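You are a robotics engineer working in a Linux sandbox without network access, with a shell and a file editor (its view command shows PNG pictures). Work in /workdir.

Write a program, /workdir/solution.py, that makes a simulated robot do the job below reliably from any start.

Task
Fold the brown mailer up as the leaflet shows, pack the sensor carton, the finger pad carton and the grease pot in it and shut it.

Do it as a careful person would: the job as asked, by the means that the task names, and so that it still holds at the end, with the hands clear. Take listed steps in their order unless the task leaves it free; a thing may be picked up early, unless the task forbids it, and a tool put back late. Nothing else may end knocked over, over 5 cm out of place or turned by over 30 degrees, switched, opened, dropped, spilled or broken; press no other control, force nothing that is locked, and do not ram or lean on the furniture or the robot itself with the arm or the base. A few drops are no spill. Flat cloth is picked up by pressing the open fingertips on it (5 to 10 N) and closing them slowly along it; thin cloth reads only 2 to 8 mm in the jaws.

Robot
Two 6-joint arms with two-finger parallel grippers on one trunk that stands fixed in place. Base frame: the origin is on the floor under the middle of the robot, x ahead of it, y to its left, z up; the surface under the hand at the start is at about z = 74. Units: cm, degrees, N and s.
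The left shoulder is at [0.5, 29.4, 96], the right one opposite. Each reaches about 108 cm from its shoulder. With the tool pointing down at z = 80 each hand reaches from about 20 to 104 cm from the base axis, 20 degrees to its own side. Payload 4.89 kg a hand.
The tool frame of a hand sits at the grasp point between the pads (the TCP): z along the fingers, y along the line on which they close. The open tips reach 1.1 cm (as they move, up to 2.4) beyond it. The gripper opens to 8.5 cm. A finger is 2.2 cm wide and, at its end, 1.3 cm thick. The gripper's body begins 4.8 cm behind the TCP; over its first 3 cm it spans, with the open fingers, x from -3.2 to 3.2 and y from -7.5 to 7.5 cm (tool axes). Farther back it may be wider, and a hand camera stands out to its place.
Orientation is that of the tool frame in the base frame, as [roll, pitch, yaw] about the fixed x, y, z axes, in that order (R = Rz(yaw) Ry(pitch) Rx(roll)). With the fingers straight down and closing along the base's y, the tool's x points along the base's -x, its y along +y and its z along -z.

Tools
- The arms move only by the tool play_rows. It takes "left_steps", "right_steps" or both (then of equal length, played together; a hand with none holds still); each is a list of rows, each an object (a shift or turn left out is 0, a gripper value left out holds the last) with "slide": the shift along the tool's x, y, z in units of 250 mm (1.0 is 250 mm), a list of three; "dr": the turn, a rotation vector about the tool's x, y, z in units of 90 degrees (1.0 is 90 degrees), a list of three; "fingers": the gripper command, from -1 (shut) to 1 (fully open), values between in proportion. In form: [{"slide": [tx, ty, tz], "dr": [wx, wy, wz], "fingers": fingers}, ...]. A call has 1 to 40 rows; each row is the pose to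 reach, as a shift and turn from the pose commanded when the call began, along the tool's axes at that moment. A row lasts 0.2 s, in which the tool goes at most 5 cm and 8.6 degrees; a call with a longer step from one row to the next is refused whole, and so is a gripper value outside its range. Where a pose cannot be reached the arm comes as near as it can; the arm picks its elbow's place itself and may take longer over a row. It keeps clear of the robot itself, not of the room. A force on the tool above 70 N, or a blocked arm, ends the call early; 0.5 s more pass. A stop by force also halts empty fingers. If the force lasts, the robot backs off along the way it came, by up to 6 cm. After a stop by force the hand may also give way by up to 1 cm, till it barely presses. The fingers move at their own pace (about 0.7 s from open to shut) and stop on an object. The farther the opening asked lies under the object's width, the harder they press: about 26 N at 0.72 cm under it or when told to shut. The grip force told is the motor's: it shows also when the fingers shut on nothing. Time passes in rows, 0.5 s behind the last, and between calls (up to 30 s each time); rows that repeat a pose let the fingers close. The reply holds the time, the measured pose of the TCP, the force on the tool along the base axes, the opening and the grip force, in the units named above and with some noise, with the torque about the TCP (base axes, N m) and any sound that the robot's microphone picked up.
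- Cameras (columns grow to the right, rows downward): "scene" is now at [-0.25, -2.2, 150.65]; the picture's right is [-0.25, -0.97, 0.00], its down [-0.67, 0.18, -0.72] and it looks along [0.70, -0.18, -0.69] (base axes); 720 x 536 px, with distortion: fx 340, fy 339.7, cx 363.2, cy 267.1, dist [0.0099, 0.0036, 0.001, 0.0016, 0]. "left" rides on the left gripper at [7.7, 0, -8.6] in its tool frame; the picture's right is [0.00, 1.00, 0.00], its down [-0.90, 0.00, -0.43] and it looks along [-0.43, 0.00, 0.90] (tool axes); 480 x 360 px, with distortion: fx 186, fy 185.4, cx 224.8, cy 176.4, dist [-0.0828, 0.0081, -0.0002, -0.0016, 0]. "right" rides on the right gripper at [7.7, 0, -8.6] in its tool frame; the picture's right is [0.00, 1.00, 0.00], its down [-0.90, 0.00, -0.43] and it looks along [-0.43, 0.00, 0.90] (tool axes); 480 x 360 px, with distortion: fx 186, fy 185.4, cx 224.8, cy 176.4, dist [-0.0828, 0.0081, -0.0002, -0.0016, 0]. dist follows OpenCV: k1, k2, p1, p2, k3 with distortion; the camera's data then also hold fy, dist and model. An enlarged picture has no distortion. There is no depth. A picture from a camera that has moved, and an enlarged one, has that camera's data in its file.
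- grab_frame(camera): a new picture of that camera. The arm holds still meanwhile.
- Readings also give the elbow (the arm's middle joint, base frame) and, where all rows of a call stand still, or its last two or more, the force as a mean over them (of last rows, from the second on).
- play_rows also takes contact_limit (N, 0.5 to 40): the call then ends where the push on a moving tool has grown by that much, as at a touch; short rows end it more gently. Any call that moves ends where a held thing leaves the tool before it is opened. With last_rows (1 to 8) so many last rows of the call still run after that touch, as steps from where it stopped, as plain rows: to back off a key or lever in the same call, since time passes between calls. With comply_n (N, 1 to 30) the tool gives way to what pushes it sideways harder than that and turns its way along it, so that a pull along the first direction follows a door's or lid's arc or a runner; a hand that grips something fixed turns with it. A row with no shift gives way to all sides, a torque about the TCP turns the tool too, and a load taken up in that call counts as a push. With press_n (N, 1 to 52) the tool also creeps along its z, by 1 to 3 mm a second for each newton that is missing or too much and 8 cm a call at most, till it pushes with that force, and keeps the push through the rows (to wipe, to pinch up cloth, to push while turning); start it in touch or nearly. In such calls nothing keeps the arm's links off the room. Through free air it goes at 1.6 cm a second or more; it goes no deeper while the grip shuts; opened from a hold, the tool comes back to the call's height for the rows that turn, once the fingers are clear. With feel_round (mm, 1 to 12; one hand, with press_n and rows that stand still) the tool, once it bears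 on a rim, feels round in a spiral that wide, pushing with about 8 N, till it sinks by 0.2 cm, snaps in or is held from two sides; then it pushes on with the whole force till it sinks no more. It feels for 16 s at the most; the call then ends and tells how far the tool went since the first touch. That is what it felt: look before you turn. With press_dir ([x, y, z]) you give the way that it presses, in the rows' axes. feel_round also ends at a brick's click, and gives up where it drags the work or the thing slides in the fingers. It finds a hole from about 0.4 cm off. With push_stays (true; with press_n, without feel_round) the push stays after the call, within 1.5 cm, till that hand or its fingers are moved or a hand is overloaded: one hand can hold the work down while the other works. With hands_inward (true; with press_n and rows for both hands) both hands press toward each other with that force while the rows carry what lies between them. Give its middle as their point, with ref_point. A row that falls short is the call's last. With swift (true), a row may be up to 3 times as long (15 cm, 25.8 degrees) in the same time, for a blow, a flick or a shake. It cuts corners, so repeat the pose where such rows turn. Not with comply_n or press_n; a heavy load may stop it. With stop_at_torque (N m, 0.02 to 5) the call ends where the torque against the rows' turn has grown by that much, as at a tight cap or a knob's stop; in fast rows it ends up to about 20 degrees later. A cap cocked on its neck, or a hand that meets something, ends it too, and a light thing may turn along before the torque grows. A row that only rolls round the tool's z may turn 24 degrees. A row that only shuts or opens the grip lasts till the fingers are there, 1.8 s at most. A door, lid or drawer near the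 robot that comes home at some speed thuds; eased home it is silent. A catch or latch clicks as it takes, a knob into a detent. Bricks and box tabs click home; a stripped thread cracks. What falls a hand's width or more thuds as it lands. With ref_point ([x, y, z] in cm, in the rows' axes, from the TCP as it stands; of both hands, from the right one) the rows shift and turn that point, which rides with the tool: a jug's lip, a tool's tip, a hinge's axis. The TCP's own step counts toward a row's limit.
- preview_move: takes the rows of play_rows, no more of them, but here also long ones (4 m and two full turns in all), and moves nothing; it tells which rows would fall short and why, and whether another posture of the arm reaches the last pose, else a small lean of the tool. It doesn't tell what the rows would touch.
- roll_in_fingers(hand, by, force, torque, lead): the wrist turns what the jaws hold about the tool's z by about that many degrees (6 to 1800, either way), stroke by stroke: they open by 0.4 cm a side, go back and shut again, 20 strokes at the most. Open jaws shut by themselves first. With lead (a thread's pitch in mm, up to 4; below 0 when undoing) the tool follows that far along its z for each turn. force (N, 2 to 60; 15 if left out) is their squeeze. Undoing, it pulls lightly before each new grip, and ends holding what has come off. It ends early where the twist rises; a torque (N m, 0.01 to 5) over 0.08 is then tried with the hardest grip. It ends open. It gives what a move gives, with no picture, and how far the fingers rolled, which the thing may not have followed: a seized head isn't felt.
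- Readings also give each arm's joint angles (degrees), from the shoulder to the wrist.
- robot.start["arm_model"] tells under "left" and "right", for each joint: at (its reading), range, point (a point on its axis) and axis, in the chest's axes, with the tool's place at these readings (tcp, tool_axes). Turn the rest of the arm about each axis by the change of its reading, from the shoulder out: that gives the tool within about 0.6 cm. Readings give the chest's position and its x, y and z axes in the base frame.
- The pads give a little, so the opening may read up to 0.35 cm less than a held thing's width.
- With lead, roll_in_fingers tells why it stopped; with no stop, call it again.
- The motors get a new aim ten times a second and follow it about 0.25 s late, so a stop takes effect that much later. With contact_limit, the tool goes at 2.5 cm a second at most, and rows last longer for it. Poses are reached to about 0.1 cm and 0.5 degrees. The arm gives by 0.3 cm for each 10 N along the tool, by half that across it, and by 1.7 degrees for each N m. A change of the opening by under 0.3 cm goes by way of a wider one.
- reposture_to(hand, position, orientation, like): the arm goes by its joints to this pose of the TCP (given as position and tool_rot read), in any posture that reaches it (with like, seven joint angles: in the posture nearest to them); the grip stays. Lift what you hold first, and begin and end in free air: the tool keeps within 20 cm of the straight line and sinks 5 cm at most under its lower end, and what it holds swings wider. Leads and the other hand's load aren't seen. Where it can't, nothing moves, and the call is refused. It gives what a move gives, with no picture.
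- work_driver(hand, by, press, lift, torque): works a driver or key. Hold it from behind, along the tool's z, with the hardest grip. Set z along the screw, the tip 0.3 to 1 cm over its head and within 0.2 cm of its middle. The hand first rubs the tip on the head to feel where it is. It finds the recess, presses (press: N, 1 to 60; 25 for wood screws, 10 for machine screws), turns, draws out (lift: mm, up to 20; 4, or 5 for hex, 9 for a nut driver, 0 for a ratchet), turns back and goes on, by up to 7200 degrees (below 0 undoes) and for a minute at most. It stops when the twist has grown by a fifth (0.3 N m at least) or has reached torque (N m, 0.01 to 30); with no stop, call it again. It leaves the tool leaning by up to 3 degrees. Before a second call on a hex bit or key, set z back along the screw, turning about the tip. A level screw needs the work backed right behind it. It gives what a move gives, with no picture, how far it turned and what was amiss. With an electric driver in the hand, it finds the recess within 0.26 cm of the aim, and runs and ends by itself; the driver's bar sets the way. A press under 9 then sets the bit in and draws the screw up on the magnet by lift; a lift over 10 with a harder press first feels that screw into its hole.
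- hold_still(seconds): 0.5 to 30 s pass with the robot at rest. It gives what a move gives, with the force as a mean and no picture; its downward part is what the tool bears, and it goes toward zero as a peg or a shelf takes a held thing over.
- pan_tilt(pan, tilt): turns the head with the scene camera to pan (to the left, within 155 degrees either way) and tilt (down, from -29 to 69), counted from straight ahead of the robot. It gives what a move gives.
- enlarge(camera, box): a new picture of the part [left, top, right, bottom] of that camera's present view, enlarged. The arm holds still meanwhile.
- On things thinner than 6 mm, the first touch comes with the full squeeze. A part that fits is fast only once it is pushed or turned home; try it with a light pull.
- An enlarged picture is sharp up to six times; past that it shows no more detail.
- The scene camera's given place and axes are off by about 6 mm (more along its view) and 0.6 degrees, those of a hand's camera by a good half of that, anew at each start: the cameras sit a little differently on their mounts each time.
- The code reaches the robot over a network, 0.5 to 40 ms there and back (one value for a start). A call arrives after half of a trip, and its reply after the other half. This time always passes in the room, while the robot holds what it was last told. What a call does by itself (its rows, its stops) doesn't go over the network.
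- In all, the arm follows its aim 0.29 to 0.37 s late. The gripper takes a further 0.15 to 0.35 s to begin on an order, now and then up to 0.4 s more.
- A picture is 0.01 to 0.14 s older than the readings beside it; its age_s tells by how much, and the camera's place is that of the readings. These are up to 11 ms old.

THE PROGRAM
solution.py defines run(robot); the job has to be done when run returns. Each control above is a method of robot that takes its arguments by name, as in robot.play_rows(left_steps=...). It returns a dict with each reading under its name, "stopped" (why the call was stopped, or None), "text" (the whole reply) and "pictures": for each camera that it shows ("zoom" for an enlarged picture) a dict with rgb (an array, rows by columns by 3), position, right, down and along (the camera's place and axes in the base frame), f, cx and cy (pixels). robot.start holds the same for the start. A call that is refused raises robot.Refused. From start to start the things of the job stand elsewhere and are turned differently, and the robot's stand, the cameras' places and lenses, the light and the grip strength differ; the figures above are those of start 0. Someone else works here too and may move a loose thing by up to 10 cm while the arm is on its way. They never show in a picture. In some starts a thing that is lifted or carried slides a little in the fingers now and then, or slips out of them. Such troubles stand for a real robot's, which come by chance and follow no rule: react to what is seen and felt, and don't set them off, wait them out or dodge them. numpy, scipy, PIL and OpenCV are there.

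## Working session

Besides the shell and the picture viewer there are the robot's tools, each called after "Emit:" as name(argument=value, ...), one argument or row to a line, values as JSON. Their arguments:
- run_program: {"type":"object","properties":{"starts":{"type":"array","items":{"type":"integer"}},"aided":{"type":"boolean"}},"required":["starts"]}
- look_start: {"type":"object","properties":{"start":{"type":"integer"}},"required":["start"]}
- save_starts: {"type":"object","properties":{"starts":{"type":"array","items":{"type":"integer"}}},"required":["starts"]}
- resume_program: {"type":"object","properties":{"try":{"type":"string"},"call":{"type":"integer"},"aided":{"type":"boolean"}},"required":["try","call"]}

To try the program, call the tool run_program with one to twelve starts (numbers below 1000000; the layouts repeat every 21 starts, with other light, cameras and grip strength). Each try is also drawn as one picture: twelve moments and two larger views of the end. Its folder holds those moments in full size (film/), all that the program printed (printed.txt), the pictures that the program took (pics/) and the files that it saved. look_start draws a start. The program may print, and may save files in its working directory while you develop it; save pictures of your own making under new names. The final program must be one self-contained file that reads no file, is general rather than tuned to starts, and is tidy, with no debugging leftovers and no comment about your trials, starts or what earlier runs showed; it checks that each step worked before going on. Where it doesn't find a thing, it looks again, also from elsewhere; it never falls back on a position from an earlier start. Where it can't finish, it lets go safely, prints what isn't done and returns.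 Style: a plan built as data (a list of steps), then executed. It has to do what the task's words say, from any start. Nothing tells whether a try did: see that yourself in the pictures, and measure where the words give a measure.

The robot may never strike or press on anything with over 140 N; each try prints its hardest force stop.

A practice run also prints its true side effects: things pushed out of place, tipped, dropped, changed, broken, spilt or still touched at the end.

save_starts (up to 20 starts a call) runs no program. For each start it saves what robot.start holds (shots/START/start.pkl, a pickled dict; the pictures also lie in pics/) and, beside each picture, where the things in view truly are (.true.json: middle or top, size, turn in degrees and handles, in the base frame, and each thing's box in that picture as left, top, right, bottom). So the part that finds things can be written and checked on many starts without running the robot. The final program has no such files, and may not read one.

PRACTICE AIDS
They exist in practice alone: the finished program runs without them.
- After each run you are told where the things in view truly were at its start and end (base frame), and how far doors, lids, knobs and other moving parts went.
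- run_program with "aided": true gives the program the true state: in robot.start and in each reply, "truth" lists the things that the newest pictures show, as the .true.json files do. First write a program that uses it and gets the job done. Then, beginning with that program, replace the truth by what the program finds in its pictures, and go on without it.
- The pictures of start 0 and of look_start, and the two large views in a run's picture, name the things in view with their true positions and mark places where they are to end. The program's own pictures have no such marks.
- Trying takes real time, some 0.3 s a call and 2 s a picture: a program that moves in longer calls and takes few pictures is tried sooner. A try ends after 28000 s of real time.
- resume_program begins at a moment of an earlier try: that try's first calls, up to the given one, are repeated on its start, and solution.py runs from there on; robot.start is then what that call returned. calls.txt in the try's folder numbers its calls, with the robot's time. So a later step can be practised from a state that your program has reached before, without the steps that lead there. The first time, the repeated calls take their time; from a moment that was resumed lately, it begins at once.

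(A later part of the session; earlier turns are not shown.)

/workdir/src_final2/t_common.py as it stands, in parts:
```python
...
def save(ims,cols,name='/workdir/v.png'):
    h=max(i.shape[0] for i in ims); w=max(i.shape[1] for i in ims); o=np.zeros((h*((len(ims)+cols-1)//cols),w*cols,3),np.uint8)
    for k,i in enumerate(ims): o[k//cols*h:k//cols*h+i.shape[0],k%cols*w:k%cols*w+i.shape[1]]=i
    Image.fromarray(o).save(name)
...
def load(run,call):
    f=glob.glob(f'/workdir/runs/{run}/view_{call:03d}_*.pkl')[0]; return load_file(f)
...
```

```bash
cd /workdir && cat src/g_run.py src/e_plans.py
```

```text
# ---------------------------------------------------------------------------------------------------------- the plan

Step = namedtuple('Step', 'name action arguments creases check', defaults=[(), {}, Job.expect])
PLAN = [
    Step('find the mailer and the items', Job.survey),
    Step('slide the blank to where both hands reach it', Job.arrange),
    Step('bring the far items near', Job.bring_near),
    Step('check the cameras against the blank', Job.calibrate),
    Step('raise the back wall', Job.raise_back_wall, (), {'back wall': 88, 'lid': -38}),
    Step('raise the front wall', Job.raise_front_wall, (), {'front wall': 90}),
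    Step('fold the right ears in', Job.fold_ears, (RIGHT,), {'right front ear': 90, 'right back ear': 90}),
    Step('fold the left ears in', Job.fold_ears, (LEFT,), {'left front ear': 90, 'left back ear': 90}),
    Step('raise and crease the left side wall', Job.crease_side_wall, (LEFT,)),
    Step('lock the left side wall', Job.lock_side_wall, (LEFT,), {'left outer wall': 90}),
    Step('raise and crease the right side wall', Job.crease_side_wall, (RIGHT,)),
    Step('lock the right side wall', Job.lock_side_wall, (RIGHT,), {'right outer wall': 90}),
    Step('see that both side walls hold', Job.check_side_walls),
    Step('pack the sensor carton at the right end', Job.pack, (SENSOR, 2.4, 6.1)),
    Step('pack the finger pad carton at the left end', Job.pack, (FINGER_PADS, -2.4, -6.3)),
    Step('pack the grease pot between them', Job.pack, (POT, -.2)),
    Step('draw the items together', Job.gather),
    Step("fold the lid's wings and tuck flap", Job.fold_lid_flaps, (),
         {'lid': -22, 'tuck flap': 64, 'left lid wing': 88, 'right lid wing': 88}),
    Step('shut the lid', Job.shut_lid, (), LID_SHUT, Job.expect_shut),
    Step('square the front wall', Job.square_front, (), LID_SHUT, Job.expect_shut),
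]


def perform(job, step):
    """Does a step and checks its creases, with a fresh look and another go after trouble; gives whether it worked."""
    for attempt in range(TRIES + 1):
        try:
            if attempt:
                job.recover(step.creases)
            step.action(job, *step.arguments)
            if step.creases:
                step.check(job, step.creases)
            return True
        except (Trouble, ValueError, cv2.error) as trouble:
            failed(job, trouble)  #D
            print(f'Trying to {step.name}: {trouble}.')
    return False


def run(robot):
    robot.start.setdefault('pictures', {})  #D
    job = Job(robot)
    for index, step in enumerate(PLAN):
        if skip(job, index, step): continue  #D
        if not perform(job, step):
            print('Not done:', '; '.join(each.name for each in PLAN[index:]))
            break
    else:
        print('The mailer is folded, packed and shut.')
    try:
        job.withdraw()
    except Trouble as trouble:
        print(f'The hands could not go all the way back: {trouble}.')
    ended(job)  #D

# ---------------------------------------------------------------------------------------------------------- planning

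def shortfall(values, wanted):
    return np.maximum(wanted - np.asarray(values), 0)


def depth_in(cells):
    """How deep each cell lies inside the marked ones; below 0 outside."""
    return distance_to(~cells) - distance_to(cells)


class Table:
    """The free part of the table top, what stands on it, and where the items were last seen."""

    def __init__(self, top, items):
        self.items = items
        self.bare = top
        for frame in items.values():
            top = top | (np.linalg.norm(GRID - frame[:2], axis=2) < 6.5) & (self.hull(self.bare) > 0)
        top = ndimage.binary_closing(top, np.ones((5, 5)))
        self.room = depth_in(top)
        self.inside = self.hull(top)
        self.clearance = depth_in(top | (self.inside < 3))

    @staticmethod
    def hull(cells):
        return depth_in(painted(cells.shape, [cv2.convexHull(cv2.findNonZero(cells.astype(np.uint8)))[:, 0]]) > 0)

    def headroom(self, balls, height):
        """The least gap between balls and what stands on the table, taken to rise steeply from its foot."""
        above = np.maximum(balls[:, 2] - balls[:, 3] - height - 5, 0)
        return (on_grid(self.clearance, balls) - balls[:, 3] + above * .5).min()


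def near_side(frame):
    return 1 if frame.y < 15 else -1


def choose_work_frame(table, frame):
    """The place where the blank lies on free table, facing the robot, and both hands reach all round it."""
    near = near_side(frame)
    stretches = [(side, pose) for side in NAMES for pose in (
        ear_sweep(side, 1)[0], ear_sweep(side, 1)[1], ear_sweep(side, -1)[0], astride_wall(side, 11, 45, 4.5, 9),
        beyond_tab(side).raised(9), behind_wing(side, 0), on_lid(side))]
    stretches += [(near, pushing(np.array([near, 26, 12.]), (0, 1, 0), attitude(FRONT))),
                  (near, over_ridge(near, 3, 94, 50, -6.5, 26, 7))]
    crouches = [behind_ear(near, -1, angle) for angle in (0, 30, 60, 90)] + [
        behind_ear(near, 1, 10), astride_wall(near, 3.4, 45, 4.5, 9),
        pushing(np.array([2.6 * near, -11.2, 0]), (0, -1, 0), attitude(FRONT))]
    footing = np.array([(u, v, 0) for u, v in ((-14, -5), (14, -5), (-21, -1), (21, -1), (2.6 * near, -11))])
    elbow_room = np.array([(u, 28.5, 0) for u in (-3, 0, 3)] + [(u, v, 0) for u in (-24, 24) for v in (-4, 2)])
    nearest = np.array([(2.6 * near, -11, 0), (20 * near, -2.5, 0)])
    choices = []
    for x, y, slant in itertools.product(np.arange(46, 72, 1.), np.arange(10, 35, 1.), (10, 15, 20, 25)):
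        site = Frame(x, -near * y, frame.z, -90 - near * slant)
        cramped = shortfall(np.linalg.norm((site.point(nearest) - arm_base(near))[:, :2], axis=1).min(), 40.)
        cost = (.7 * shortfall(on_grid(table.room, site.point(BLANK)).min(), 2.)
                + 3 * shortfall(on_grid(table.room, site.point(footing)).min(), 2.)
                + 2 * shortfall(on_grid(table.clearance, site.point(np.vstack([BLANK, elbow_room]))).min(), 3.)
                + .6 * cramped + .15 * abs(slant - 15) + .3 * shortfall(26, y) + .02 * math.dist(site[:2], frame[:2]))
        choices.append((cost, site))
    best = (np.inf, None)
    for cost, site in sorted(choices):
        if cost > best[0]:
            break
        spare = min(posture(side, site.place(pose)).spare for side, pose in stretches)
        room = min(posture(near, site.place(pose)).room for pose in crouches)
        cost += shortfall(spare, 5.) + 5 * shortfall(spare, 2.) + shortfall(room, 2.) + 20 * shortfall(room, .5)
        best = min(best, (cost, site))
    return best[1]


def slide_path(start, pivot, spin, goal):
    """The blank's frames as its middle is slid to a pivot, it is turned there, and it is slid on to a goal."""
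    middle = np.array([0, 4.5, 0])
    first, last = start.point(middle)[:2], goal.point(middle)[:2]
    stages = np.array([[*first, 0], [*pivot, 0], [*pivot, spin], [*last, spin]])
    rows = np.vstack([np.linspace(a, b, 2 + int(np.linalg.norm((b - a) / (3, 3, 10))))[1:]
                      for a, b in zip(stages, stages[1:])])
    middles = [Frame(x, y, start.z, start.yaw + turned) for x, y, turned in rows]
    return [Frame(*each.point(-middle), each.yaw) for each in middles]


def choose_slide(table, start, goal):
    """The best way to slide the blank to a goal: its frames, the hand, and that hand's pose on the blank."""
    spin = wrap(goal.yaw - start.yaw)
    spins = [spin] if abs(spin) < 130 else [spin, spin - math.copysign(360, spin)]
    centre = (start.point([0, 4.5, 0]) + goal.point([0, 4.5, 0]))[:2] / 2
    choices = []
    for dx, dy, spin in itertools.product(np.arange(-16, 17, 2.), np.arange(-16, 17, 2.), spins):
        path = slide_path(start, centre + (dx, dy), spin, goal)
        points = np.array([frame.point(BLANK[::3]) for frame in path])
        brushes = [np.linalg.norm(points - frame.origin, axis=2).min() for frame in table.items.values()]
        cost = (shortfall(on_grid(table.clearance, points), 2.).max(1).sum()
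                + .4 * shortfall(on_grid(table.room, points), .5).max(1).sum() + .1 * len(path)
                + .5 * np.minimum(shortfall(brushes, 6.), 3).sum())
        for end in NAMES:
            fingertips = [frame.point([[end * 11.7, -4.7, 0], [end * 11.7, 4.7, 0]]) for frame in path]
            choices.append((cost + 10 * shortfall(on_grid(table.room, fingertips).min(), 3.), end, path))
    for _, end, path in sorted(choices):
        grips = []
        for side, camera in itertools.product(NAMES, (1, -1)):
            pose = flap_holder(end, camera, 0., 11.7)._replace(opening=8.2)
            poses = [start.place(pose.raised(14))] + [frame.place(pose) for frame in path]
            if reachable(side, poses, 1.5):
                grips.append((min(posture(side, each).spare for each in poses[::3]), side, pose))
        if grips:
            return path, *max(grips, key=lambda grip: grip[0])[1:]
    raise Trouble('no hand can slide the blank to where it can be folded')


def choose_grasp(item, frame, table, obstacles, upright=False):
    """The hand and pose that take an item with the least lean, clear of the table and of obstacles (balls).

    An upright grasp is square to the item's width, as packing needs it.
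    """
    if item.round:
        grips = [(0, turned, item.width, 0) for turned in range(0, 360, 20)]
    elif upright:
        grips = [(0, turned, item.width, 0) for turned in (0, 180)]
    else:
        grips = [(abs(askew) + 12 * (width > item.width) + 20 * short, turned + askew, width, short)
                 for turned, width in zip(range(0, 360, 90), [item.width, item.length] * 2)
                 for askew in (0, -10, 10, -20, 20) for short in (0, (item.width + item.length - width) / 2 - .8)]
    choices = []
    for (cost, turned, width, short), side, lean in itertools.product(grips, NAMES, range(0, 1 if upright else 61, 10)):
        camera, inward = frame.axes @ turn(UP, turned)[:, 1], arm_base(side) - frame.origin
        toward = camera * math.copysign(1, camera @ inward)
        point = frame.origin + toward * short + UP * ((.8 if item.round else .35) + 1.1 * sin(lean))
        pose = tip_at(point, attitude(camera, lean, toward), width)._replace(opening=min(width + 2.6, 8.5))
        choices.append((cost + lean * .7 + np.linalg.norm(inward) * .1 + 3 * (1 - camera @ unit(inward)), side, pose))
    best = (np.inf, None)
    for cost, side, wide in sorted(choices, key=lambda choice: choice[0]):
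        if cost < best[0] and reachable(side, [wide.backed(10), wide, wide.shifted(UP * 4)], 1. if upright else .4):
            for pose in (wide, wide._replace(opening=wide.opening - 1.4)):
                balls = hand_balls(pose)
                body = balls[balls[:, 3] > 1.5]
                total = cost + 20 * shortfall(table.headroom(balls, frame.z), .5) + 8 * (pose is not wide)
                if (total < best[0] and (body[:, 2] - body[:, 3]).min() > frame.z + .3
                        and all(gap(arm_balls(side, pose.backed(back)), obstacles) > 0 for back in (0, 3, 6, 10))):
                    best = (total, (side, pose))
    return best[1]


def choose_drag(item, frame, table, taken, obstacles):
    """The hand, its pose on top of an item, and the shift that drags the item away from the taken cells."""
    room = np.minimum(-depth_in(taken), 2 * table.room - 5)
    compass = [np.array([cos(angle), sin(angle), 0.]) for angle in range(0, 360, 30)]
    away = max(compass, key=lambda each: on_grid(room, frame.origin + np.outer((1, 3, 6), each)).sum())
    choices = []
    for side, camera, lean in itertools.product(NAMES, compass, (0, 15, 30)):
        pose = tip_at(frame.origin + UP * (item.height + 1.3 * sin(lean)), attitude(camera, lean, away))
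        poses = [pose.shifted(UP * height) for height in (20, 15, 10, 5, 0)] + [pose.shifted(away * 6)]
        if reachable(side, poses):
            clearance = min(gap(arm_balls(side, each), obstacles) for each in poses)
            cost = shortfall(clearance, 1.5) + lean / 30 + np.linalg.norm(pose.p - arm_base(side)) / 50
            if clearance > 0 and table.headroom(hand_balls(poses[-1]), frame.z) > 0:
                choices.append((cost, (side, pose, away * 6)))
    return min(choices, key=lambda choice: choice[0])[1] if choices else None


def choose_parking(item, table, side, taken):
    """A free spot near an item that a hand reaches upright, away from the taken cells and the other items."""
    room = np.minimum(np.minimum(table.room, table.inside - 1), distance_to(taken))
    for other, frame in table.items.items():
        if other != item:
            room = np.minimum(room, np.linalg.norm(GRID - frame[:2], axis=2) - 4)
    reach = np.linalg.norm(GRID - arm_base(side)[:2], axis=2)
    cost = (10 * shortfall(room, 6.5) + 10 * shortfall(87, reach) + 10 * shortfall(reach, 34)
            + 3 * shortfall(np.linalg.norm(GRID - home(-side).p[:2], axis=2), 35)
            + .3 * np.linalg.norm(GRID - table.items[item][:2], axis=2))
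    return GRID[np.unravel_index(cost.argmin(), cost.shape)]
```

```bash
cd /workdir && for n in 347_zoom 363_zoom 368_zoom 377_zoom 379_zoom 425_right 456_right; do python3 -c "
import json,sys
d=json.load(open('runs/067_start515/pics/$n.json')); print('$n',{k:(v if not isinstance(v,list) else [round(x,2) for x in v]) for k,v in d.items() if k in ('position','right','down','along','camera','of')})"; done; sed -n 305,343p runs/067_start515/calls.txt | tr '\n' ';'; echo; cat src/x_debug.py; cat build; cat sec; cat ot
```

```text
347_zoom {'position': [-1.07, 3.65, 150.2], 'right': [0.43, -0.9, 0.0], 'down': [-0.66, -0.32, -0.68], 'along': [0.61, 0.3, -0.73]}
363_zoom {'position': [38.56, 26.39, 96.61], 'right': [-0.27, 0.96, 0.0], 'down': [0.87, 0.24, 0.43], 'along': [0.41, 0.12, -0.9]}
368_zoom {'position': [70.96, 20.71, 95.62], 'right': [0.5, 0.87, -0.0], 'down': [0.79, -0.45, 0.43], 'along': [0.37, -0.21, -0.9]}
377_zoom {'position': [38.54, 24.67, 97.5], 'right': [-0.27, 0.96, 0.0], 'down': [0.87, 0.25, 0.43], 'along': [0.42, 0.12, -0.9]}
379_zoom {'position': [-1.07, 3.65, 150.2], 'right': [0.43, -0.9, 0.0], 'down': [-0.66, -0.32, -0.68], 'along': [0.61, 0.3, -0.73]}
425_right {'position': [37.14, 8.52, 86.34], 'right': [-0.99, 0.12, -0.01], 'down': [0.07, 0.65, 0.75], 'along': [0.09, 0.75, -0.66]}
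456_right {'position': [37.3, 8.66, 86.38], 'right': [-0.99, 0.11, -0.01], 'down': [0.07, 0.66, 0.75], 'along': [0.09, 0.74, -0.66]}
305 770.7 s play_rows;306 770.8 s enlarge;307 775.4 s play_rows;308 778.3 s play_rows;309 780.5 s play_rows;310 782.0 s play_rows;311 782.0 s grab_frame;312 784.5 s play_rows;313 785.7 s play_rows;314 790.6 s play_rows;315 792.0 s play_rows;316 795.3 s play_rows;317 797.5 s play_rows;318 799.4 s play_rows;319 799.4 s enlarge;320 802.3 s play_rows;321 806.5 s play_rows;322 810.8 s play_rows;323 815.4 s play_rows;324 815.4 s enlarge;325 817.3 s play_rows;326 819.4 s play_rows;327 822.0 s play_rows;328 828.7 s play_rows;329 830.4 s play_rows;330 832.6 s play_rows;331 834.7 s play_rows;332 834.7 s enlarge;333 839.0 s play_rows;334 839.1 s enlarge;335 839.7 s enlarge;336 844.6 s play_rows;337 844.7 s enlarge;338 844.9 s enlarge;339 845.2 s enlarge;340 845.7 s enlarge;341 848.6 s play_rows;342 851.0 s play_rows;343 851.0 s enlarge;


import pickle, traceback, time, os
LOG = open('log.txt', 'w')
feel = []; TRUTH = {}; SEEN = set(); NCALL = [0]; JOB = [None]; STEP = ['']
def note(*a):
    print(*[x if not isinstance(x, Frame) else f'({x.x:.1f} {x.y:.1f} {x.yaw:.1f})' for x in a], file=LOG, flush=True)
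def take_truth(r):
    if r.get('truth') is not None and r.get('truth') != []:
        SEEN.clear()
        for t in r['truth']:
            n = t['name'].replace('brown mailer ', '')
            if n in TRUTH and 'now' not in t and 'inside' not in n and math.dist(t['centre'], TRUTH[n]['centre']) > 1.5 and JOB[0] and min(math.dist(r.get(h + '_position', (0, 0, 0)), t['centre']) for h in ('left', 'right')) > (16 if 'mailer' in n else 4) and 'left_position' in r:
                note(f'#{NCALL[0]} JUMP', n, TRUTH[n]['centre'], t['centre'], np.round(r['left_position']), np.round(r['right_position']))
            TRUTH[n] = t; SEEN.add(n)
def noted(rig, tool, r):
    NCALL[0] += 1; take_truth(r)
    if r.get('stopped') and 'changed by' not in r['stopped']: note(f'#{NCALL[0]}   stop:', r['stopped'][11:75])
    extra = [l for l in r['text'].split('\n') if 'heard' in l or 'short' in l]
    if extra: note('   !!', ' | '.join(extra)[:160])
def true_frame():
    m = TRUTH.get('brown mailer')
    if not m: return None
    A = [[0, 0]]; B = [m['centre'][:2]]
    for k, uv in {'left outer wall': (-9.08, 0), 'right outer wall': (9.08, 0), 'front wall': (0, -5.1), 'back wall': (0, 5.1)}.items():
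        if k in SEEN: A.append(uv); B.append(TRUTH[k]['pivot'][:2])
    A = np.array(A) @ [1, 1j]; B = np.array(B) @ [1, 1j]
    w = np.sum((B - B.mean()) * np.conj(A - A.mean())) + 70 * np.exp(1j * math.radians(m['yaw'])); w /= abs(w); c = B.mean() - w * A.mean()
    return Frame(c.real, c.imag, 74., math.degrees(np.angle(w)))
LAST = {}
def show(job, tag):
    rig = job.rig; out = [f"#{NCALL[0]} {rig.reading['t']:.0f}s {tag}"]; F = job.frame
    for s in NAMES:
        f = job.force(s)
        if np.linalg.norm(f - LAST.get(s, 0)) > 2.5: out.append(f"{NAMES[s][0]}F[{f[0]:.0f} {f[1]:.0f} {f[2]:.0f}]"); LAST[s] = f
    for s in NAMES:
        if rig.reading[NAMES[s] + '_finger_force'] > 3 and tag.startswith('pinch') and rig.pose(s).opening > .05: out.append(f"{NAMES[s][0]}o{rig.pose(s).opening:.2f}")
    for k, t in sorted(TRUTH.items()):
        if 'now' in t and k in SEEN and abs(t['now'] - LAST.get(k, 0)) >= 2.5:
            LAST[k] = t['now']; out.append(''.join(w[0] for w in k.split()).upper() + f"={t['now']:.0f}")
    T = true_frame()
    if T:
        e = [*F.local(T.origin)[:2], wrap(T.yaw - F.yaw)]
        if tag.startswith(('found', 'calib', 'survey')) or np.abs((np.array(e) - LAST.get('e', 0)) / [1, 1, 5]).max() > .18:
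            out.append(f'e[{e[0]:.2f} {e[1]:.2f} {e[2]:.1f}]'); LAST['e'] = np.array(e)
        for it in ITEMS:
            if it.name in SEEN:
                t = TRUTH[it.name]; q = T.local(t['centre'])
                if abs(q[0]) < 11 and abs(q[1]) < 8 and np.linalg.norm(q - LAST.get(it, 99)) > .3:
                    LAST[it] = q; out.append(f"{it.name[0]}({q[0]:.1f} {q[1]:.1f} {q[2]:.1f} {wrap(t['yaw'] - T.yaw, 180):.0f})")
    note(*out)
def sighted(job, item, camera, fit, frame):
    t = TRUTH.get(item.name); e = ''
    if t and frame: e = f"e[{frame.x - t['centre'][0]:.2f} {frame.y - t['centre'][1]:.2f} {0 if item.round else wrap(frame.yaw - t['yaw'], 180):.0f}]"
    note(f'#{NCALL[0]} sight {item.name[0]} {camera} {fit:.2f}', frame, e)
def seen(rig, camera, picture, balls):
    job = JOB[0]
    pickle.dump(dict(camera=camera, picture={k: v for k, v in picture.items() if k != 'rgb'}, png=cv2.imencode('.png', np.asarray(picture['rgb']))[1], balls=balls, mount=rig.mounts[camera],
                     truth=dict(TRUTH), true=true_frame() and tuple(true_frame()), step=STEP[0], frame=job.frame and tuple(job.frame), folds=dict(job.folds)), open(f'view_{NCALL[0]:03d}_{camera}.pkl', 'wb'))
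def unsafe(rig, paths):
    poses = dict(rig.aims); g = 99
    for k in range(max(map(len, paths.values()))):
        poses.update({side: path[k] for side, path in paths.items() if k < len(path)}); g = min(g, gap(*(arm_balls(s, p) for s, p in poses.items())))
    note('UNSAFE gap', round(g, 1), [(s, round(min(posture(s, p).spare for p in v), 1), round(max(abs(posture(s, p).roll) for p in v))) for s, v in paths.items()])
def failed(job, trouble):
    note('TROUBLE', trouble, [f'{f.name}:{f.lineno}' for f in traceback.extract_tb(trouble.__traceback__)][1:])
    if job.frame: show(job, 'failed')
def ended(job):
    if job.frame: show(job, 'end')
def topple_some(job):
    rig = job.rig; k = int(abs(rig.robot.start['left_position'][0]) * 100) % 2
    for item in (POT, (SENSOR, FINGER_PADS)[k]):
        try:
            job.where(item); t = TRUTH[item.name]; f = Frame(*t['centre'][:2], 74., t['yaw']); best = None
            for side, turned, sign in itertools.product(NAMES, range(0, 360, 20) if item.round else (90, 270), (1, -1)):
                cam = f.axes @ turn(UP, turned)[:, 1]; R0 = attitude(cam, -40 * sign, cam); R1 = attitude(cam, 50 * sign, cam)
                c0 = f.origin + UP * item.height / 2; c1 = f.origin + UP * (item.width / 2 + .1)
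                a = tip_at(c0 - R0[:, 2] * .1 + UP * .1, R0, item.length); b = tip_at(c1 - R1[:, 2] * .1 + R1 @ R0.T @ UP * .1, R1, item.length)
                ps = [a.backed(10), a, a.shifted(UP * 4), a.toward(b, .5).shifted(UP * 4), b.shifted(UP * 3), b, b.backed(10)]
                if reachable(side, ps, 1.5):
                    sc = min(min(job.table.headroom(hand_balls(p._replace(opening=8.)), 74.), 2) for p in ps) + .01 * min(posture(side, p).spare for p in ps) + .5 * (sign > 0)
                    if all((hand_balls(p)[:, 2] - hand_balls(p)[:, 3])[hand_balls(p)[:, 3] > 1.5].min() > 74.2 for p in ps) and (best is None or sc > best[0]): best = (sc, side, ps)
            if best is None or best[0] < -.5: note('cannot topple', item.name, best and best[0]); continue
            _, side, ps = best; job.go_home(-side); rig.travel({side: ps[0]._replace(opening=8.5)}, 96); rig.grab(NAMES[side])
            t2 = TRUTH[item.name]
            if math.dist(t2['centre'], t['centre']) > .5: note('moved before toppling'); job.go_home(side); job.look_for(item); continue
            if not rig.move(side, [ps[1]._replace(opening=8.2)], 1., contact_limit=8.):
                rig.move(side, [ps[1]._replace(opening=0.)], hold=6); rig.move(side, [p._replace(opening=0.) for p in ps[2:5]], 1.5); rig.move(side, [ps[5]._replace(opening=0.)], .4, contact_limit=4.)
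            rig.move(side, [rig.aims[side]._replace(opening=8.2)], hold=5); rig.move(side, [rig.aims[side].backed(10)], 2.); rig.grab(NAMES[side]); note('TOPPLED', TRUTH[item.name]); job.go_home(side)
        except Trouble as e: note('topple trouble', e); job.withdraw()
def put_beside(job, item):
    rig = job.rig; rng = np.random.default_rng(int(abs(rig.robot.start['left_position'][0]) * 100) + ITEMS.index(item))
    try:
        side = job.pick(item)
        if side is None: return
        start, frame = rig.aims[side], job.table.items[item]; out = np.sign(job.place_of(item)[0])
        for _ in range(200):
            u, v = (out * rng.uniform(12.2, 14.5), rng.uniform(-5, 3)) if rng.random() < .6 else (rng.uniform(-8, 8), rng.uniform(-10.5, -8.5))
            spot = job.frame.point([u, v, 0]); R = turn(UP, rng.uniform(-90, 90))
            end = Pose(spot + R @ (start.p - frame.origin) + UP * 1.5, R @ start.R, 0.)
            if on_grid(job.table.room, [spot]) < 3: continue
            way = job.clear_way(side, start, end, 8.)
            if way and gap(arm_balls(side, end._replace(opening=item.width + 1)), job.obstacles()) > 0:
                rig.move(side, [p._replace(opening=0.) for p in way], 3., hold=2, carrying=True)
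                del job.grasps[side]; hand = rig.aims[side]._replace(opening=max(rig.pose(side).opening, item.width) + .6)
                rig.move(side, [hand], hold=5); rig.move(side, [lifted(side, hand, 74 + 14)], 3.); note('PUT BESIDE', item.name, round(u, 1), round(v, 1))
                job.table.items[item] = Frame(*hand.p[:2], frame.z, frame.yaw); job.look_for(item); return
        note('no place beside'); job.withdraw()
    except Trouble as e: note('beside trouble', e); job.withdraw()
def skip(job, index, step):
    if JOB[0] is None:
        JOB[0] = job; take_truth(job.rig.robot.start)
        if RESUME:
            st = pickle.loads(RESUME); NCALL[0] = st['ncall']; LAST['from'] = st['index']
            job.frame, job.goal, job.near, job.folds = Frame(*st['frame']), Frame(*st['goal']), st['near'], st['folds']
            job.table = Table(np.unpackbits(st['top'])[:GRID[..., 0].size].reshape(GRID.shape[:2]) > 0, {ITEMS[i]: Frame(*f) for i, f in st['items0']})
            job.table.items = {ITEMS[i]: Frame(*f) for i, f in st['items']}
            job.rig.mounts = st['mounts']; job.rig.lenses = {c: dict(l, rgb=np.zeros(l['rgb'], np.uint8)) for c, l in st['lenses'].items()}
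            job.rig.lens_poses = {s: Pose(*p) for s, p in st['lens_poses'].items()}; job.rig.aims = {s: Pose(*p) for s, p in st['aims'].items()}
    if index < LAST.get('from', 0) or index > UNTIL: return True
    if TOPPLE and index == 3: topple_some(job)
    if BESIDE and index in (13, 14, 15): put_beside(job, step.arguments[0])
    STEP[0] = step.name; note(f'== {index} {step.name} at call {NCALL[0]}')
    if job.table:
        LAST.setdefault('items0', [(ITEMS.index(i), tuple(f)) for i, f in job.table.items.items()])
        pickle.dump(dict(ncall=NCALL[0], index=index, frame=tuple(job.frame), goal=tuple(job.goal), near=job.near, folds=job.folds, top=np.packbits(job.table.bare), items0=LAST['items0'],
                         items=[(ITEMS.index(i), tuple(f)) for i, f in job.table.items.items()], mounts=job.rig.mounts, lenses={c: dict(l, rgb=np.shape(l['rgb'])) for c, l in job.rig.lenses.items()},
                         lens_poses={s: tuple(p) for s, p in job.rig.lens_poses.items()}, aims={s: tuple(p) for s, p in job.rig.aims.items()}), open(f'state_{index}.pkl', 'wb'))
    return False
#!/usr/bin/env python3
"""build [final] [until=N] [resume=RUN:STEP]"""
import sys,glob,re,py_compile,pickle
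a=dict((x.split('=')+[''])[:2] for x in sys.argv[1:])
t=''.join(open(f).read() for f in sorted(glob.glob('/workdir/src/[a-g]_*.py')))
if 'final' in a:
    t=''.join(l for l in t.splitlines(True) if not l.rstrip().endswith('#D'))
    t=re.sub(r'\n{4,}','\n\n\n',t)
else:
    st=None
    if 'resume' in a:
        run,k,*n=a['resume'].split(':'); d=glob.glob(f"/workdir/runs/{run}*")[0]; st=pickle.dumps(dict(pickle.load(open(f'{d}/state_{k}.pkl','rb')),index=int((n or [k])[0]))); print('try',d.split('/')[-1],'call',pickle.loads(st)['ncall'])
    t+=open('/workdir/src/x_debug.py').read()+f"RESUME = {st!r}\nUNTIL = {a.get('until',99)}\nTOPPLE = {'topple' in a}\nBESIDE = {'beside' in a}\nPROVOKE = {a.get('provoke') or '{}'}\n"
open('/workdir/solution.py','w').write(t); py_compile.compile('/workdir/solution.py',doraise=True); print(len(t.splitlines()),'lines')
#!/bin/bash
# sec RUN from to
awk -v a="^== $2 " -v b="^== $3 " '$0~a{p=1} $0~b{p=0} p' /workdir/runs/$1/log.txt | grep -v '^==' | sed -E 's/^#([0-9]+) [0-9]+s /\1 /; s/  +/ /g' | cut -c1-${4:-110} | tr '\n' '|'; echo
#!/bin/bash
mkdir -p /tmp/fake; cd /tmp/fake; f=$1; shift; cat /workdir/src/[a-f]_*.py /workdir/src/t_common.py /workdir/src/$f > t_$$.py; python3 t_$$.py "$@"; rm t_$$.py
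```

```bash
cd /workdir && sed -n 608,636p src/f_job.py; ./build; grep -l "" runs/*/log.txt | wc -l; for d in runs/06[0-5]_start*; do s=${d##*start}; if [ $((s % 21)) -eq $((515 % 21)) ]; then echo $d; fi; done
```

```text
            sweep, back = ear_sweep(side, end), behind_ear(side, end, 125)
            self.travel({side: sweep[0]}, 8)
            self.move(side, sweep[1:], 1.2, hold=2)
            self.rig.wait(4)
            show(self, 'ear over')  #D
            self.move(side, [behind_ear(side, end, 145), back, back.raised(7.5)], 1.2, hold=2)
        self.stand_back()

    def buckle(self, side, poses, toward):
        """Pushes gripped card through poses till a crease yields; gives whether it did."""
        touched = None
        for pose in poses:
            self.move(side, [pose], .5, hold=2)
            push, at = -self.force(side) @ toward, self.frame.local(self.rig.pose(side).p) @ toward
            if touched is None and push > 4:
                touched = at
            feel.append(f'{at - (touched or at):.2f}/{push:.0f}')  #D
            if touched is not None and at - touched > np.interp(push, [18, 28], [.55, .75]):
                note('   push', *feel); feel.clear()  #D
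                return True
            if push > 40:
                break
        note('   push', *feel); feel.clear()  #D
        if touched is None:
            raise Trouble('the card gave no resistance')
        return False

    def crease_side_wall(self, side):
        """Raises a side wall by its inner half and breaks the two creases of its top.
2231 lines
220
runs/060_start305
runs/062_start326
runs/063_start410
runs/065_start431
```

Emit:
run_program(
  starts=[515],
  aided=true,
)

```text
start 515: the program ran to its end; ended at 1157 s after 475 calls; force stops 0; side effects: none; picture: runs/068_start515/film.png
truly, at the start (base frame, cm): brown mailer middle [60.6, 52.3, 74.1], turned 95.0 degrees; sensor carton middle [54.8, 79.3, 75.1], turned 178.0 degrees; brown mailer inside top [60.2, 52.2, 74.2], turned 95.0 degrees; finger pad carton middle [44.0, 76.5, 75.0], turned -173.0 degrees; grease pot middle [56.7, 16.8, 75.2], turned 169.0 degrees; brown mailer right lid wing middle [44.4, 61.2, 74.1], turned to 0.0 degrees (shut 90.0, open 0.0); brown mailer right back ear middle [52.2, 62.7, 74.1], turned to 0.0 degrees (shut 90.0, open 0.0); brown mailer tuck flap middle [38.1, 50.5, 74.1], turned to -0.0 degrees (shut 90.0, open 0.0); brown mailer lid middle [45.4, 51.0, 74.1], turned to -0.0 degrees (shut 90.0, open 0.0); brown mailer right inner wall middle [59.3, 69.5, 74.1], turned to -0.0 degrees (shut 90.0, open 0.0); brown mailer right wall top middle [59.5, 66.8, 74.1], turned to -0.0 degrees (shut 90.0, open 0.0); brown mailer right outer wall middle [59.7, 63.9, 74.1], turned to -0.0 degrees (shut 90.0, open 0.0); brown mailer back wall middle [53.0, 51.7, 74.1], turned to -0.0 degrees (shut 90.0, open 0.0); brown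 mailer left inner wall middle [62.0, 35.0, 74.1], turned to -0.0 degrees (shut 90.0, open 0.0); brown mailer left lid wing middle [46.1, 40.9, 74.1], turned to 0.0 degrees (shut 90.0, open 0.0); brown mailer left wall top middle [61.8, 37.8, 74.1], turned to -0.0 degrees (shut 90.0, open 0.0)
truly, at the end (base frame, cm): brown mailer middle [45.0, 26.5, 74.1], turned -75.0 degrees; sensor carton middle [46.8, 21.5, 75.3], turned 105.0 degrees; grease pot middle [45.2, 27.0, 75.4], turned -145.0 degrees; brown mailer left wall top middle [42.7, 35.1, 79.3], turned to 94.3 degrees (shut 90.0, open 0.0); brown mailer left lid wing middle [42.7, 34.5, 77.2], turned to 88.8 degrees (shut 90.0, open 0.0); brown mailer left outer wall middle [42.6, 35.3, 76.7], turned to 89.5 degrees (shut 90.0, open 0.0); brown mailer left inner wall middle [42.7, 34.8, 76.7], turned to 84.9 degrees (shut 90.0, open 0.0); brown mailer left front ear middle [39.8, 34.3, 76.6], turned to 89.4 degrees (shut 90.0, open 0.0); brown mailer lid middle [45.0, 26.5, 79.1], turned to 90.7 degrees (shut 90.0, open 0.0); brown mailer back wall middle [49.8, 27.9, 76.7], turned to 91.5 degrees (shut 90.0, open 0.0); brown mailer tuck flap middle [40.2, 25.2, 76.6], turned to 88.8 degrees (shut 90.0, open 0.0); brown mailer front wall middle [40.0, 25.2, 76.7], turned to 89.0 degrees (shut 90.0, open 0.0); brown mailer right wall top middle [47.3, 18.0, 79.3], turned to 89.0 degrees (shut 90.0, open 0.0); brown mailer right lid wing middle [47.1, 18.5, 77.2], turned to 88.8 degrees (shut 90.0, open 0.0); brown mailer right inner wall middle [47.3, 18.3, 76.8], turned to 90.2 degrees (shut 90.0, open 0.0); brown mailer right outer wall middle [47.4, 17.8, 76.7], turned to 89.5 degrees (shut 90.0, open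 0.0)
truly, parts that move: brown mailer right lid wing turns from 90 (shut) to 0 (open) degrees: 0 at the start, 0 to 148 on the way, 88.8 at the end; brown mailer right back ear turns from 90 (shut) to 0 (open) degrees: 0 at the start, -75.3 to 155.8 on the way, 89.5 at the end; brown mailer tuck flap turns from 90 (shut) to 0 (open) degrees: -0 at the start, -2.4 to 141 on the way, 88.8 at the end; brown mailer lid turns from 90 (shut) to 0 (open) degrees: -0 at the start, -73.9 to 90.9 on the way, 90.7 at the end; brown mailer right inner wall turns from 90 (shut) to 0 (open) degrees: -0 at the start, -32 to 105.6 on the way, 90.2 at the end; brown mailer right wall top turns from 90 (shut) to 0 (open) degrees: -0 at the start, -0 to 100.1 on the way, 89 at the end; brown mailer right outer wall turns from 90 (shut) to 0 (open) degrees: -0 at the start, -0.3 to 90.5 on the way, 89.5 at the end; brown mailer back wall turns from 90 (shut) to 0 (open) degrees: -0 at the start, -0 to 162.2 on the way, 91.5 at the end
The mailer is folded, packed and shut.
```

```bash
cd /workdir && ./sec 068_start515 0 3; ./sec 068_start515 13 18; sed -n 305,335p runs/068_start515/calls.txt | tr '\n' ';'; for r in 060_start305 062_start326 065_start431; do echo; echo $r; ./sec $r 15 16; done
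```

```text
survey (46.0 27.0 -75.0) [0.98, 0.97, 0.97]|6 survey e[0.00 -0.52 0.3]|#8 sight f left 0.96 (43.9 75.8 5.8) e[-0.10 -0.66 -1]|11 gripped 3.59|13 set down 3.59 0.00|#16 sight f left 0.98 (42.5 78.0 4.9) e[-0.13 -0.62 -1]|#18 sight g left 0.94 (56.3 17.2 1.2) e[-0.42 0.42 0]|21 gripped 3.98|23 set down 3.98 0.00|#26 sight g left 0.95 (77.6 16.9 2.3) e[-0.39 0.55 0]|28 found 0.99 e[0.50 -0.08 0.5]|28 found again 0.99 e[0.50 -0.08 0.5]|#32 JUMP sensor carton [54.8, 79.3, 75.1] [56.7, 82.3, 75.1] [45. 60. 75.] [ 48. -50. 104.]|#34 stop: row 6 (left hand): the held thing left the tool; the commanded p|35 slid e[-4.61 4.28 48.7]|38 found 0.84 e[-0.57 0.73 0.3]|38 found again 1.00 e[0.24 -0.53 0.2]|40 found 0.92 e[0.58 -0.14 0.2]|40 found again 0.92 e[0.58 -0.14 0.2]|#45 stop: row 4 (left hand): the held thing left the tool; the commanded p|46 slid e[0.18 0.82 8.7]|48 found 0.99 e[0.61 -0.19 0.2]|48 found again 0.99 e[0.61 -0.19 0.2]|50 found 0.98 e[0.65 -0.13 0.2]|50 found again 0.98 e[0.65 -0.13 0.2]|#55 stop: row 4 (left hand): the held thing left the tool; the commanded p|56 slid e[0.77 -0.31 1.0]|58 found 0.99 e[0.62 -0.13 0.5]|58 found again 0.99 e[0.62 -0.13 0.5]|
270 at [-49.2 22.3]|#273 sight s left 0.96 (56.7 82.2 -4.8) e[0.01 -0.05 0]|#275 sight s left 0.98 (56.7 82.3 -4.7) e[0.02 -0.01 0]|278 gripped 3.95|280 set down 3.95 0.18 s(2.3 0.3 1.3 -0)|#283 sight s left 0.88 (46.5 23.9 104.8) e[0.07 0.05 -0]|283 at [2.3 0.5] TF=22|285 found 1.00 e[0.01 0.18 0.0]|#287 sight s right 0.92 (46.4 24.1 104.8) e[-0.03 0.18 -0]|287 drag [2.1 0.5] to [6.1 0.4]|291 held 1.00 0.23 lF[0 -2 22]|297 dragged s(6.1 0.3 1.4 -0)|#299 sight s right 0.94 (47.3 20.3 104.6) e[-0.06 0.12 -0]|299 drag [6. 0.5] to [6.1 0.4]|301 at [-50.9 10.9] lF[0 -0 -0]|#304 sight f left 0.98 (42.6 78.5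 5.9) e[-0.01 -0.05 -0]|307 gripped 3.60 lF[0 0 3]|309 set down 3.60 0.00 f(-2.5 0.2 1.2 -0)|#312 sight f left 0.96 (45.1 28.7 103.8) e[0.05 0.05 -1]|312 at [-2.7 0.5] lF[0 1 -0] e[-0.47 0.20 -0.2]|314 found 1.00 e[0.00 0.21 0.1]|#316 sight f left 0.95 (44.9 28.8 104.9) e[-0.06 0.05 -0]|316 drag [-2.3 0.4] to [-6.3 0.4]|320 held 1.00 0.14 rF[1 -1 21] f(-2.2 0.2 1.5 -0)|326 dragged rF[0 -1 24] f(-6.1 0.4 1.2 -0)|#328 sight f left 0.85 (44.2 32.7 105.3) e[-0.01 0.23 0]|328 drag [-6.3 0.7] to [-6.3 0.4] rF[1 0 21]|330 at [17.7 28.8] rF[-0 1 0]|#333 sight g left 0.96 (78.0 16.4 -2.1) e[-0.01 0.11 0]|336 gripped 3.96|338 set down 3.96 0.00 g(-0.3 0.3 1.5 -70)|#341 sight g left 0.92 (45.6 26.9 0.0) e[-0.01 0.05 0]|341 at [-0.4 0.5]|343 found 1.00 e[0.02 0.20 0.1]|#345 sight g left 0.92 (45.6 26.9 -0.8) e[-0.01 0.05 0]|#346 sight s left 0.88 (47.2 20.6 104.7) e[0.03 -0.02 -0]|346 lies [6.2 0.4]|#347 sight f left 0.93 (44.1 32.6 103.7) e[-0.12 0.12 -1]|347 lies [-6.2 0.5]|#348 sight g left 0.92 (45.6 26.9 -0.6) e[-0.04 0.04 0]|348 lies [-0.4 0.5]|#351 sight s right 0.88 (47.2 20.7 104.7) e[-0.05 0.13 -0]|351 drag [6. 0.4] to [5.1 0.4]|355 held 1.00 0.27 lF[2 -2 22]|361 dragged lF[-0 1 22] s(5.3 0.5 1.3 -1)|#363 sight s right 0.90 (47.1 21.6 104.2) e[-0.09 0.09 0]|363 drag [5.2 0.6] to [5.1 0.4]|#367 sight f left 0.90 (44.1 32.7 104.4) e[-0.04 0.22 -1]|367 drag [-6.3 0.5] to [-5.2 0.5] lF[-0 0 0]|371 held 1.00 0.25 rF[-1 1 22]|377 dragged rF[0 -3 22] f(-5.1 0.4 1.2 -0)|#379 sight f left 0.92 (44.2 31.6 105.6) e[-0.09 0.14 1]|379 drag [-5.3 0.4] to [-5.2 0.5] rF[1 -0 22]|382 found 1.00 rF[-0 -1 1] e[0.01 0.21 -0.2]|386 held 1.00 0.20 rF[-0 -2 21]|389 pinched lo0.17 TF=19|390 upright L=5 TF=-2|391 opened|#392 stop: row 4 (left hand): the held thing left the tool; the commanded p|394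 pinched lo0.20|399 wing over rF[-0 -2 0] L=1 RLW=148 TF=1 e[-0.04 -0.08 -0.3]|402 pinched ro0.20 lo0.20 BW=88 RLW=88|408 wing over rF[-0 1 1] LLW=149|411 pinched ro0.20 lo0.22 LLW=88|417 held 1.00 0.44 rF[-0 1 21]|420 pinched lF[-0 0 3] lo0.21|422 tuck over L=-47 TF=121|428 found 1.00 -11 63 88 89 rF[1 0 0] lF[-1 -0 1] BW=91 L=-18 TF=63 e[0.07 0.12 0.4]| ex lid -10 7.2/6.3| ex tuck flap 70 3.2/-0.1| ex left lid wing 85 2.1/2.0| ex right lid wing 105 0.7/0.4|
305 748.9 s play_rows;306 751.0 s play_rows;307 754.0 s play_rows;308 759.7 s play_rows;309 761.9 s play_rows;310 764.4 s play_rows;311 766.6 s play_rows;312 766.6 s enlarge;313 771.4 s play_rows;314 771.5 s enlarge;315 774.6 s play_rows;316 774.6 s enlarge;317 779.1 s play_rows;318 781.8 s play_rows;319 784.1 s play_rows;320 784.1 s grab_frame;321 785.9 s play_rows;322 787.2 s play_rows;323 792.0 s play_rows;324 793.4 s play_rows;325 796.9 s play_rows;326 799.1 s play_rows;327 801.0 s play_rows;328 801.0 s enlarge;329 803.9 s play_rows;330 808.0 s play_rows;331 812.3 s play_rows;332 816.8 s play_rows;333 816.8 s enlarge;334 818.7 s play_rows;335 820.7 s play_rows;
060_start305
306 at [21.9 23.4] rF[0 -0 0]|#309 sight g left 0.94 (75.1 11.8 2.3) e[-0.09 0.04 0]|312 gripped 3.95|314 set down 3.95 0.00 g(-0.1 0.2 1.5 -74)|#317 sight g left 0.94 (47.1 27.3 -1.2) e[-0.00 0.03 0]|317 at [-0.1 0.5]|319 found 0.98 e[-0.05 0.25 -0.1]|#321 sight g left 0.93 (47.1 27.3 -0.6) e[-0.00 -0.02 0]|

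062_start326
326 at [21.9 27.3] rF[-1 -0 -0]|#329 sight g left 0.94 (78.9 13.2 -4.7) e[-0.11 0.07 0]|332 gripped 3.97|334 set down 3.97 0.00 g(-0.3 0.4 1.4 -86)|#337 sight g left 0.93 (46.7 27.4 -0.3) e[-0.04 0.08 0]|337 at [-0.4 0.6]|339 found 0.99 e[-0.02 0.21 0.2]|#341 sight g left 0.94 (46.6 27.3 2.1) e[-0.06 0.03 0]|

065_start431
310 at [21.4 27.7] rF[1 -1 0]|#313 sight g left 0.96 (77.2 13.0 0.6) e[-0.13 0.14 0]|316 gripped 3.95|318 set down 3.95 0.00 g(-0.1 0.5 1.5 -73)|#321 sight g left 0.93 (45.8 27.5 -0.5) e[-0.01 0.10 0]|321 at [-0.2 0.7] lF[-1 -1 1]|323 found 1.00 e[-0.04 0.13 -0.1]|#325 sight g left 0.93 (45.7 27.5 2.6) e[-0.08 0.09 0]|
```

```bash
cd /workdir && python3 - <<'EOF'
from PIL import Image, ImageDraw
fs=['347_zoom','363_zoom','368_zoom','377_zoom','379_zoom','380_zoom']
W,H=600,450
M=Image.new('RGB',(W*3,H*2))
for i,f in enumerate(fs):
    im=Image.open(f'runs/067_start515/pics/{f}.png').convert('RGB'); im.thumbnail((W,H))
    x,y=(i%3)*W,(i//3)*H
    M.paste(im,(x,y)); ImageDraw.Draw(M).text((x+3,y+3),f,fill=(255,255,0))
M.save('dev/m515b.png')
EOF
cat src/t_common.py src/t9.py; grep -h "JUMP brown\|JUMP" runs/0[4-6]*/log.txt | awk '{print $3,$4}' | sort | uniq -c | sort -rn | head
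```

```text
import pickle,glob,json,os,sys,time
from PIL import Image
def truth(s):
    T={}
    for f in glob.glob(f'/workdir/shots/{s}/pics/*.true.json'):
        for t in json.load(open(f))['things']: T[t['name']]=t
    return T
def read_pose(r,s):
    n=NAMES[s]; return Pose(np.array(r[n+'_position']),Rotation.from_euler('xyz',r[n+'_tool_rot'],degrees=True).as_matrix(),r[n+'_opening'])
def start_views(s):
    r=pickle.load(open(f'/workdir/shots/{s}/start.pkl','rb'))
    balls=np.vstack([arm_balls(k,read_pose(r,k)) for k in NAMES])
    return [View(c,r['pictures'][c],np.zeros(6),balls) for c in ('scene','left','right')]
STARTS=sorted(map(int,os.listdir('/workdir/shots')))
def save(ims,cols,name='/workdir/v.png'):
    h=max(i.shape[0] for i in ims); w=max(i.shape[1] for i in ims); o=np.zeros((h*((len(ims)+cols-1)//cols),w*cols,3),np.uint8)
    for k,i in enumerate(ims): o[k//cols*h:k//cols*h+i.shape[0],k%cols*w:k%cols*w+i.shape[1]]=i
    Image.fromarray(o).save(name)
def overlay(v,faces,col=(0,255,0),im=None):
    if im is None: im=(v.lens['rgb']*(.6+.4*v.clear[...,None])).astype(np.uint8)
    i,n=v.silhouette(faces)
    for p in v.project(np.vstack(faces)[i]): cv2.circle(im,tuple(np.round(p).astype(int).tolist()),1,col,-1)
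    return im
def load(run,call):
    f=glob.glob(f'/workdir/runs/{run}/view_{call:03d}_*.pkl')[0]; return load_file(f)
def load_file(f):
    d=pickle.load(open(f,'rb')); p=dict(d['picture'],rgb=cv2.imdecode(d['png'],1))
    v=View(d['camera'],p,d['mount'],d['balls']); v.d=d; return v
def state(run,k):
    st=pickle.load(open(f'/workdir/runs/{run}/state_{k}.pkl','rb'))
    return st,Table(np.unpackbits(st['top'])[:GRID[..., 0].size].reshape(GRID.shape[:2]) > 0, {ITEMS[i]: Frame(*f) for i, f in st['items0']})
exec(open('/workdir/src/g_run.py').read())
def note(*a): pass
show=noted=seen=sighted=ended=note; feel=[]
def unsafe(rig, paths):
    poses = dict(rig.aims); g = 99
    for k in range(max(map(len, paths.values()))):
        poses.update({side: path[k] for side, path in paths.items() if k < len(path)}); g = min(g, gap(*(arm_balls(s, p) for s, p in poses.items())))
    print('  UNSAFE gap', round(g, 1), [(s, round(min(posture(s, p).spare for p in v), 1), round(max(abs(posture(s, p).roll) for p in v))) for s, v in paths.items()])
class Fake:
    class Refused(Exception): pass
    def __init__(me,s):
        me.start=pickle.load(open(f'/workdir/shots/{s}/start.pkl','rb')); me.r=dict(me.start,text='',stopped=None); me.held=None; me.n=0
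    def play_rows(me,**k):
        me.r=dict(me.r,stopped=None,text='click'); me.n+=1
        for sd,h in NAMES.items():
            rows=k.get(h+'_steps')
            if not rows: continue
            assert len(rows)<=40
            P=read_pose(me.r,sd); a=np.zeros(3); Q=Rotation.identity()
            for row in rows:
                q=Rotation.from_rotvec(np.array(row['dr'])*np.pi/2)
                assert np.linalg.norm(np.array(row['slide'])-a)*25<=5.001,'long'; assert (Q.inv()*q).magnitude()<=np.radians(8.601)
                a=np.array(row['slide']); Q=q
                if 'fingers' in row: me.r[h+'_opening']=(row['fingers']+1)*4.25
            if k.get('contact_limit')==3.: a=a*getattr(me,'deep',.4); me.r['stopped']='touch'
            p=P.p+P.R@(a*25); me.r[h+'_position']=p.tolist(); me.r[h+'_tool_rot']=(Rotation.from_matrix(P.R)*Q).as_euler('xyz',degrees=True).tolist()
            me.r[h+'_wrist_force']=[0,0,k.get('press_n',0)]
            o=me.r[h+'_opening']
            if me.held and me.held[0]==sd:
                _,it,loc,dy=me.held; N=read_pose(me.r,sd)
                if o>it.width+.3: me.held=None
                else: me.r[h+'_opening']=it.width
                me.items[it]=Frame(*(N.p+N.R@loc)[:2],74.,heading(N.R[:,1])+dy)
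            elif o<.1 and P.opening>4:
                for it,f in me.items.items():
                    if math.dist(f[:2],p[:2])<3.5 and p[2]<78: me.held=(sd,it,P.R.T@(f.origin-p),f.yaw-heading(P.R[:,1])); me.r[h+'_opening']=it.width
        return me.r
    def hold_still(me,**k): return me.r
class J(Job):
    def find_mailer(self,*a,**k): pass
    def expect(self,a): self.folds.update(a)
    def calibrate(self):
        self.travel({-self.near: aside(-self.near).shifted([-self.near * 12, 0, 6])}, 20); self.travel({self.near: tip_at([self.near*2,6,22],attitude((self.near,0)))},14); self.stand_back()
    def pinch(self,side,poses,speed=4.5,hold=3): self.move(side,poses,speed,hold=hold)
    def force(self,side): return np.array([side*5.,0,5]) if self.step.startswith('raise and') else np.array([0,5.*(1 if 'back' in self.step else -1),0])
    def sight(self,item,*a):
        f=self.rig.robot.items[item]
        if getattr(self,'goal_',None) is not None:
            self.k+=1
            if self.k==2: f=self.rig.robot.items[item]=Frame(*self.frame.point([self.goal_[0]*.8,self.goal_[1],0]),self.frame.yaw)
            if self.k>2: f=self.rig.robot.items[item]=Frame(*self.frame.point([*self.goal_,0]),self.frame.yaw)
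        self.table.items[item]=f; return True
    def drag(self,item,goal): self.goal_=goal; self.k=0; self.rig.robot.deep=.72; Job.drag(self,item,goal); self.goal_=None; self.rig.robot.deep=.4
    def carry(self,side,item,poses):
        rows=stepped(self.rig.aims[side],poses,1.); d=on_grid(self.table.inside,[r.tip for r in rows]); k=d.argmin()
        print(f' [{item.name[0]}{self.idx} h{max(r.tip[2] for r in rows)-74:.0f} in{d.min():.0f}'+(f'@{k} n{(d<1).sum()}' if d.min()<2 else '')+']',end=''); Job.carry(self,side,item,poses)
    def picture(self,c): pass
    def find_blank(self,s): pass
    def has_sprung(self,s): return False
    def park(self,item,taken):
        a=self.table.items[item]; r=Job.park(self,item,taken); return r
fit_mailer=lambda v,f,folds,**k:(f,folds,1.)
Rig.grab=lambda self,c:None
card_map=card_cover=lambda *a:0
crease_evidence=lambda *a:a[-1]
import traceback
for s in [int(a) for a in sys.argv[1:]] or STARTS[:21]:
    V=start_views(s); T=truth(s); m=T['brown mailer']; F=Frame(*m['centre'][:2],74.,m['yaw']); t0=time.time()
    items={it:Frame(*T[it.name]['centre'][:2],74.,T[it.name]['yaw']) for it in ITEMS}
    fake=Fake(s); fake.items=dict(items); job=J(fake); job.go_home(*NAMES); job.frame=F; job.near=near_side(F); job.table=Table(map_table(V,F),items); job.goal=choose_work_frame(job.table,F)
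    print(s,end='')
    for job.idx,step in list(enumerate(PLAN))[1:]:
        job.step=step.name
        try: getattr(job,step.action.__name__)(*step.arguments); getattr(job,step.check.__name__)(step.creases)
        except Trouble as t: print('  TROUBLE',step.name,t,[f.name for f in traceback.extract_tb(t.__traceback__)][1:]); break
    print(' calls',fake.n,f'{time.time()-t0:.0f}s',flush=True)
     44 sensor carton
     38 finger pad
     32 grease pot
      6 brown mailer
      3 mailer leaflet
```

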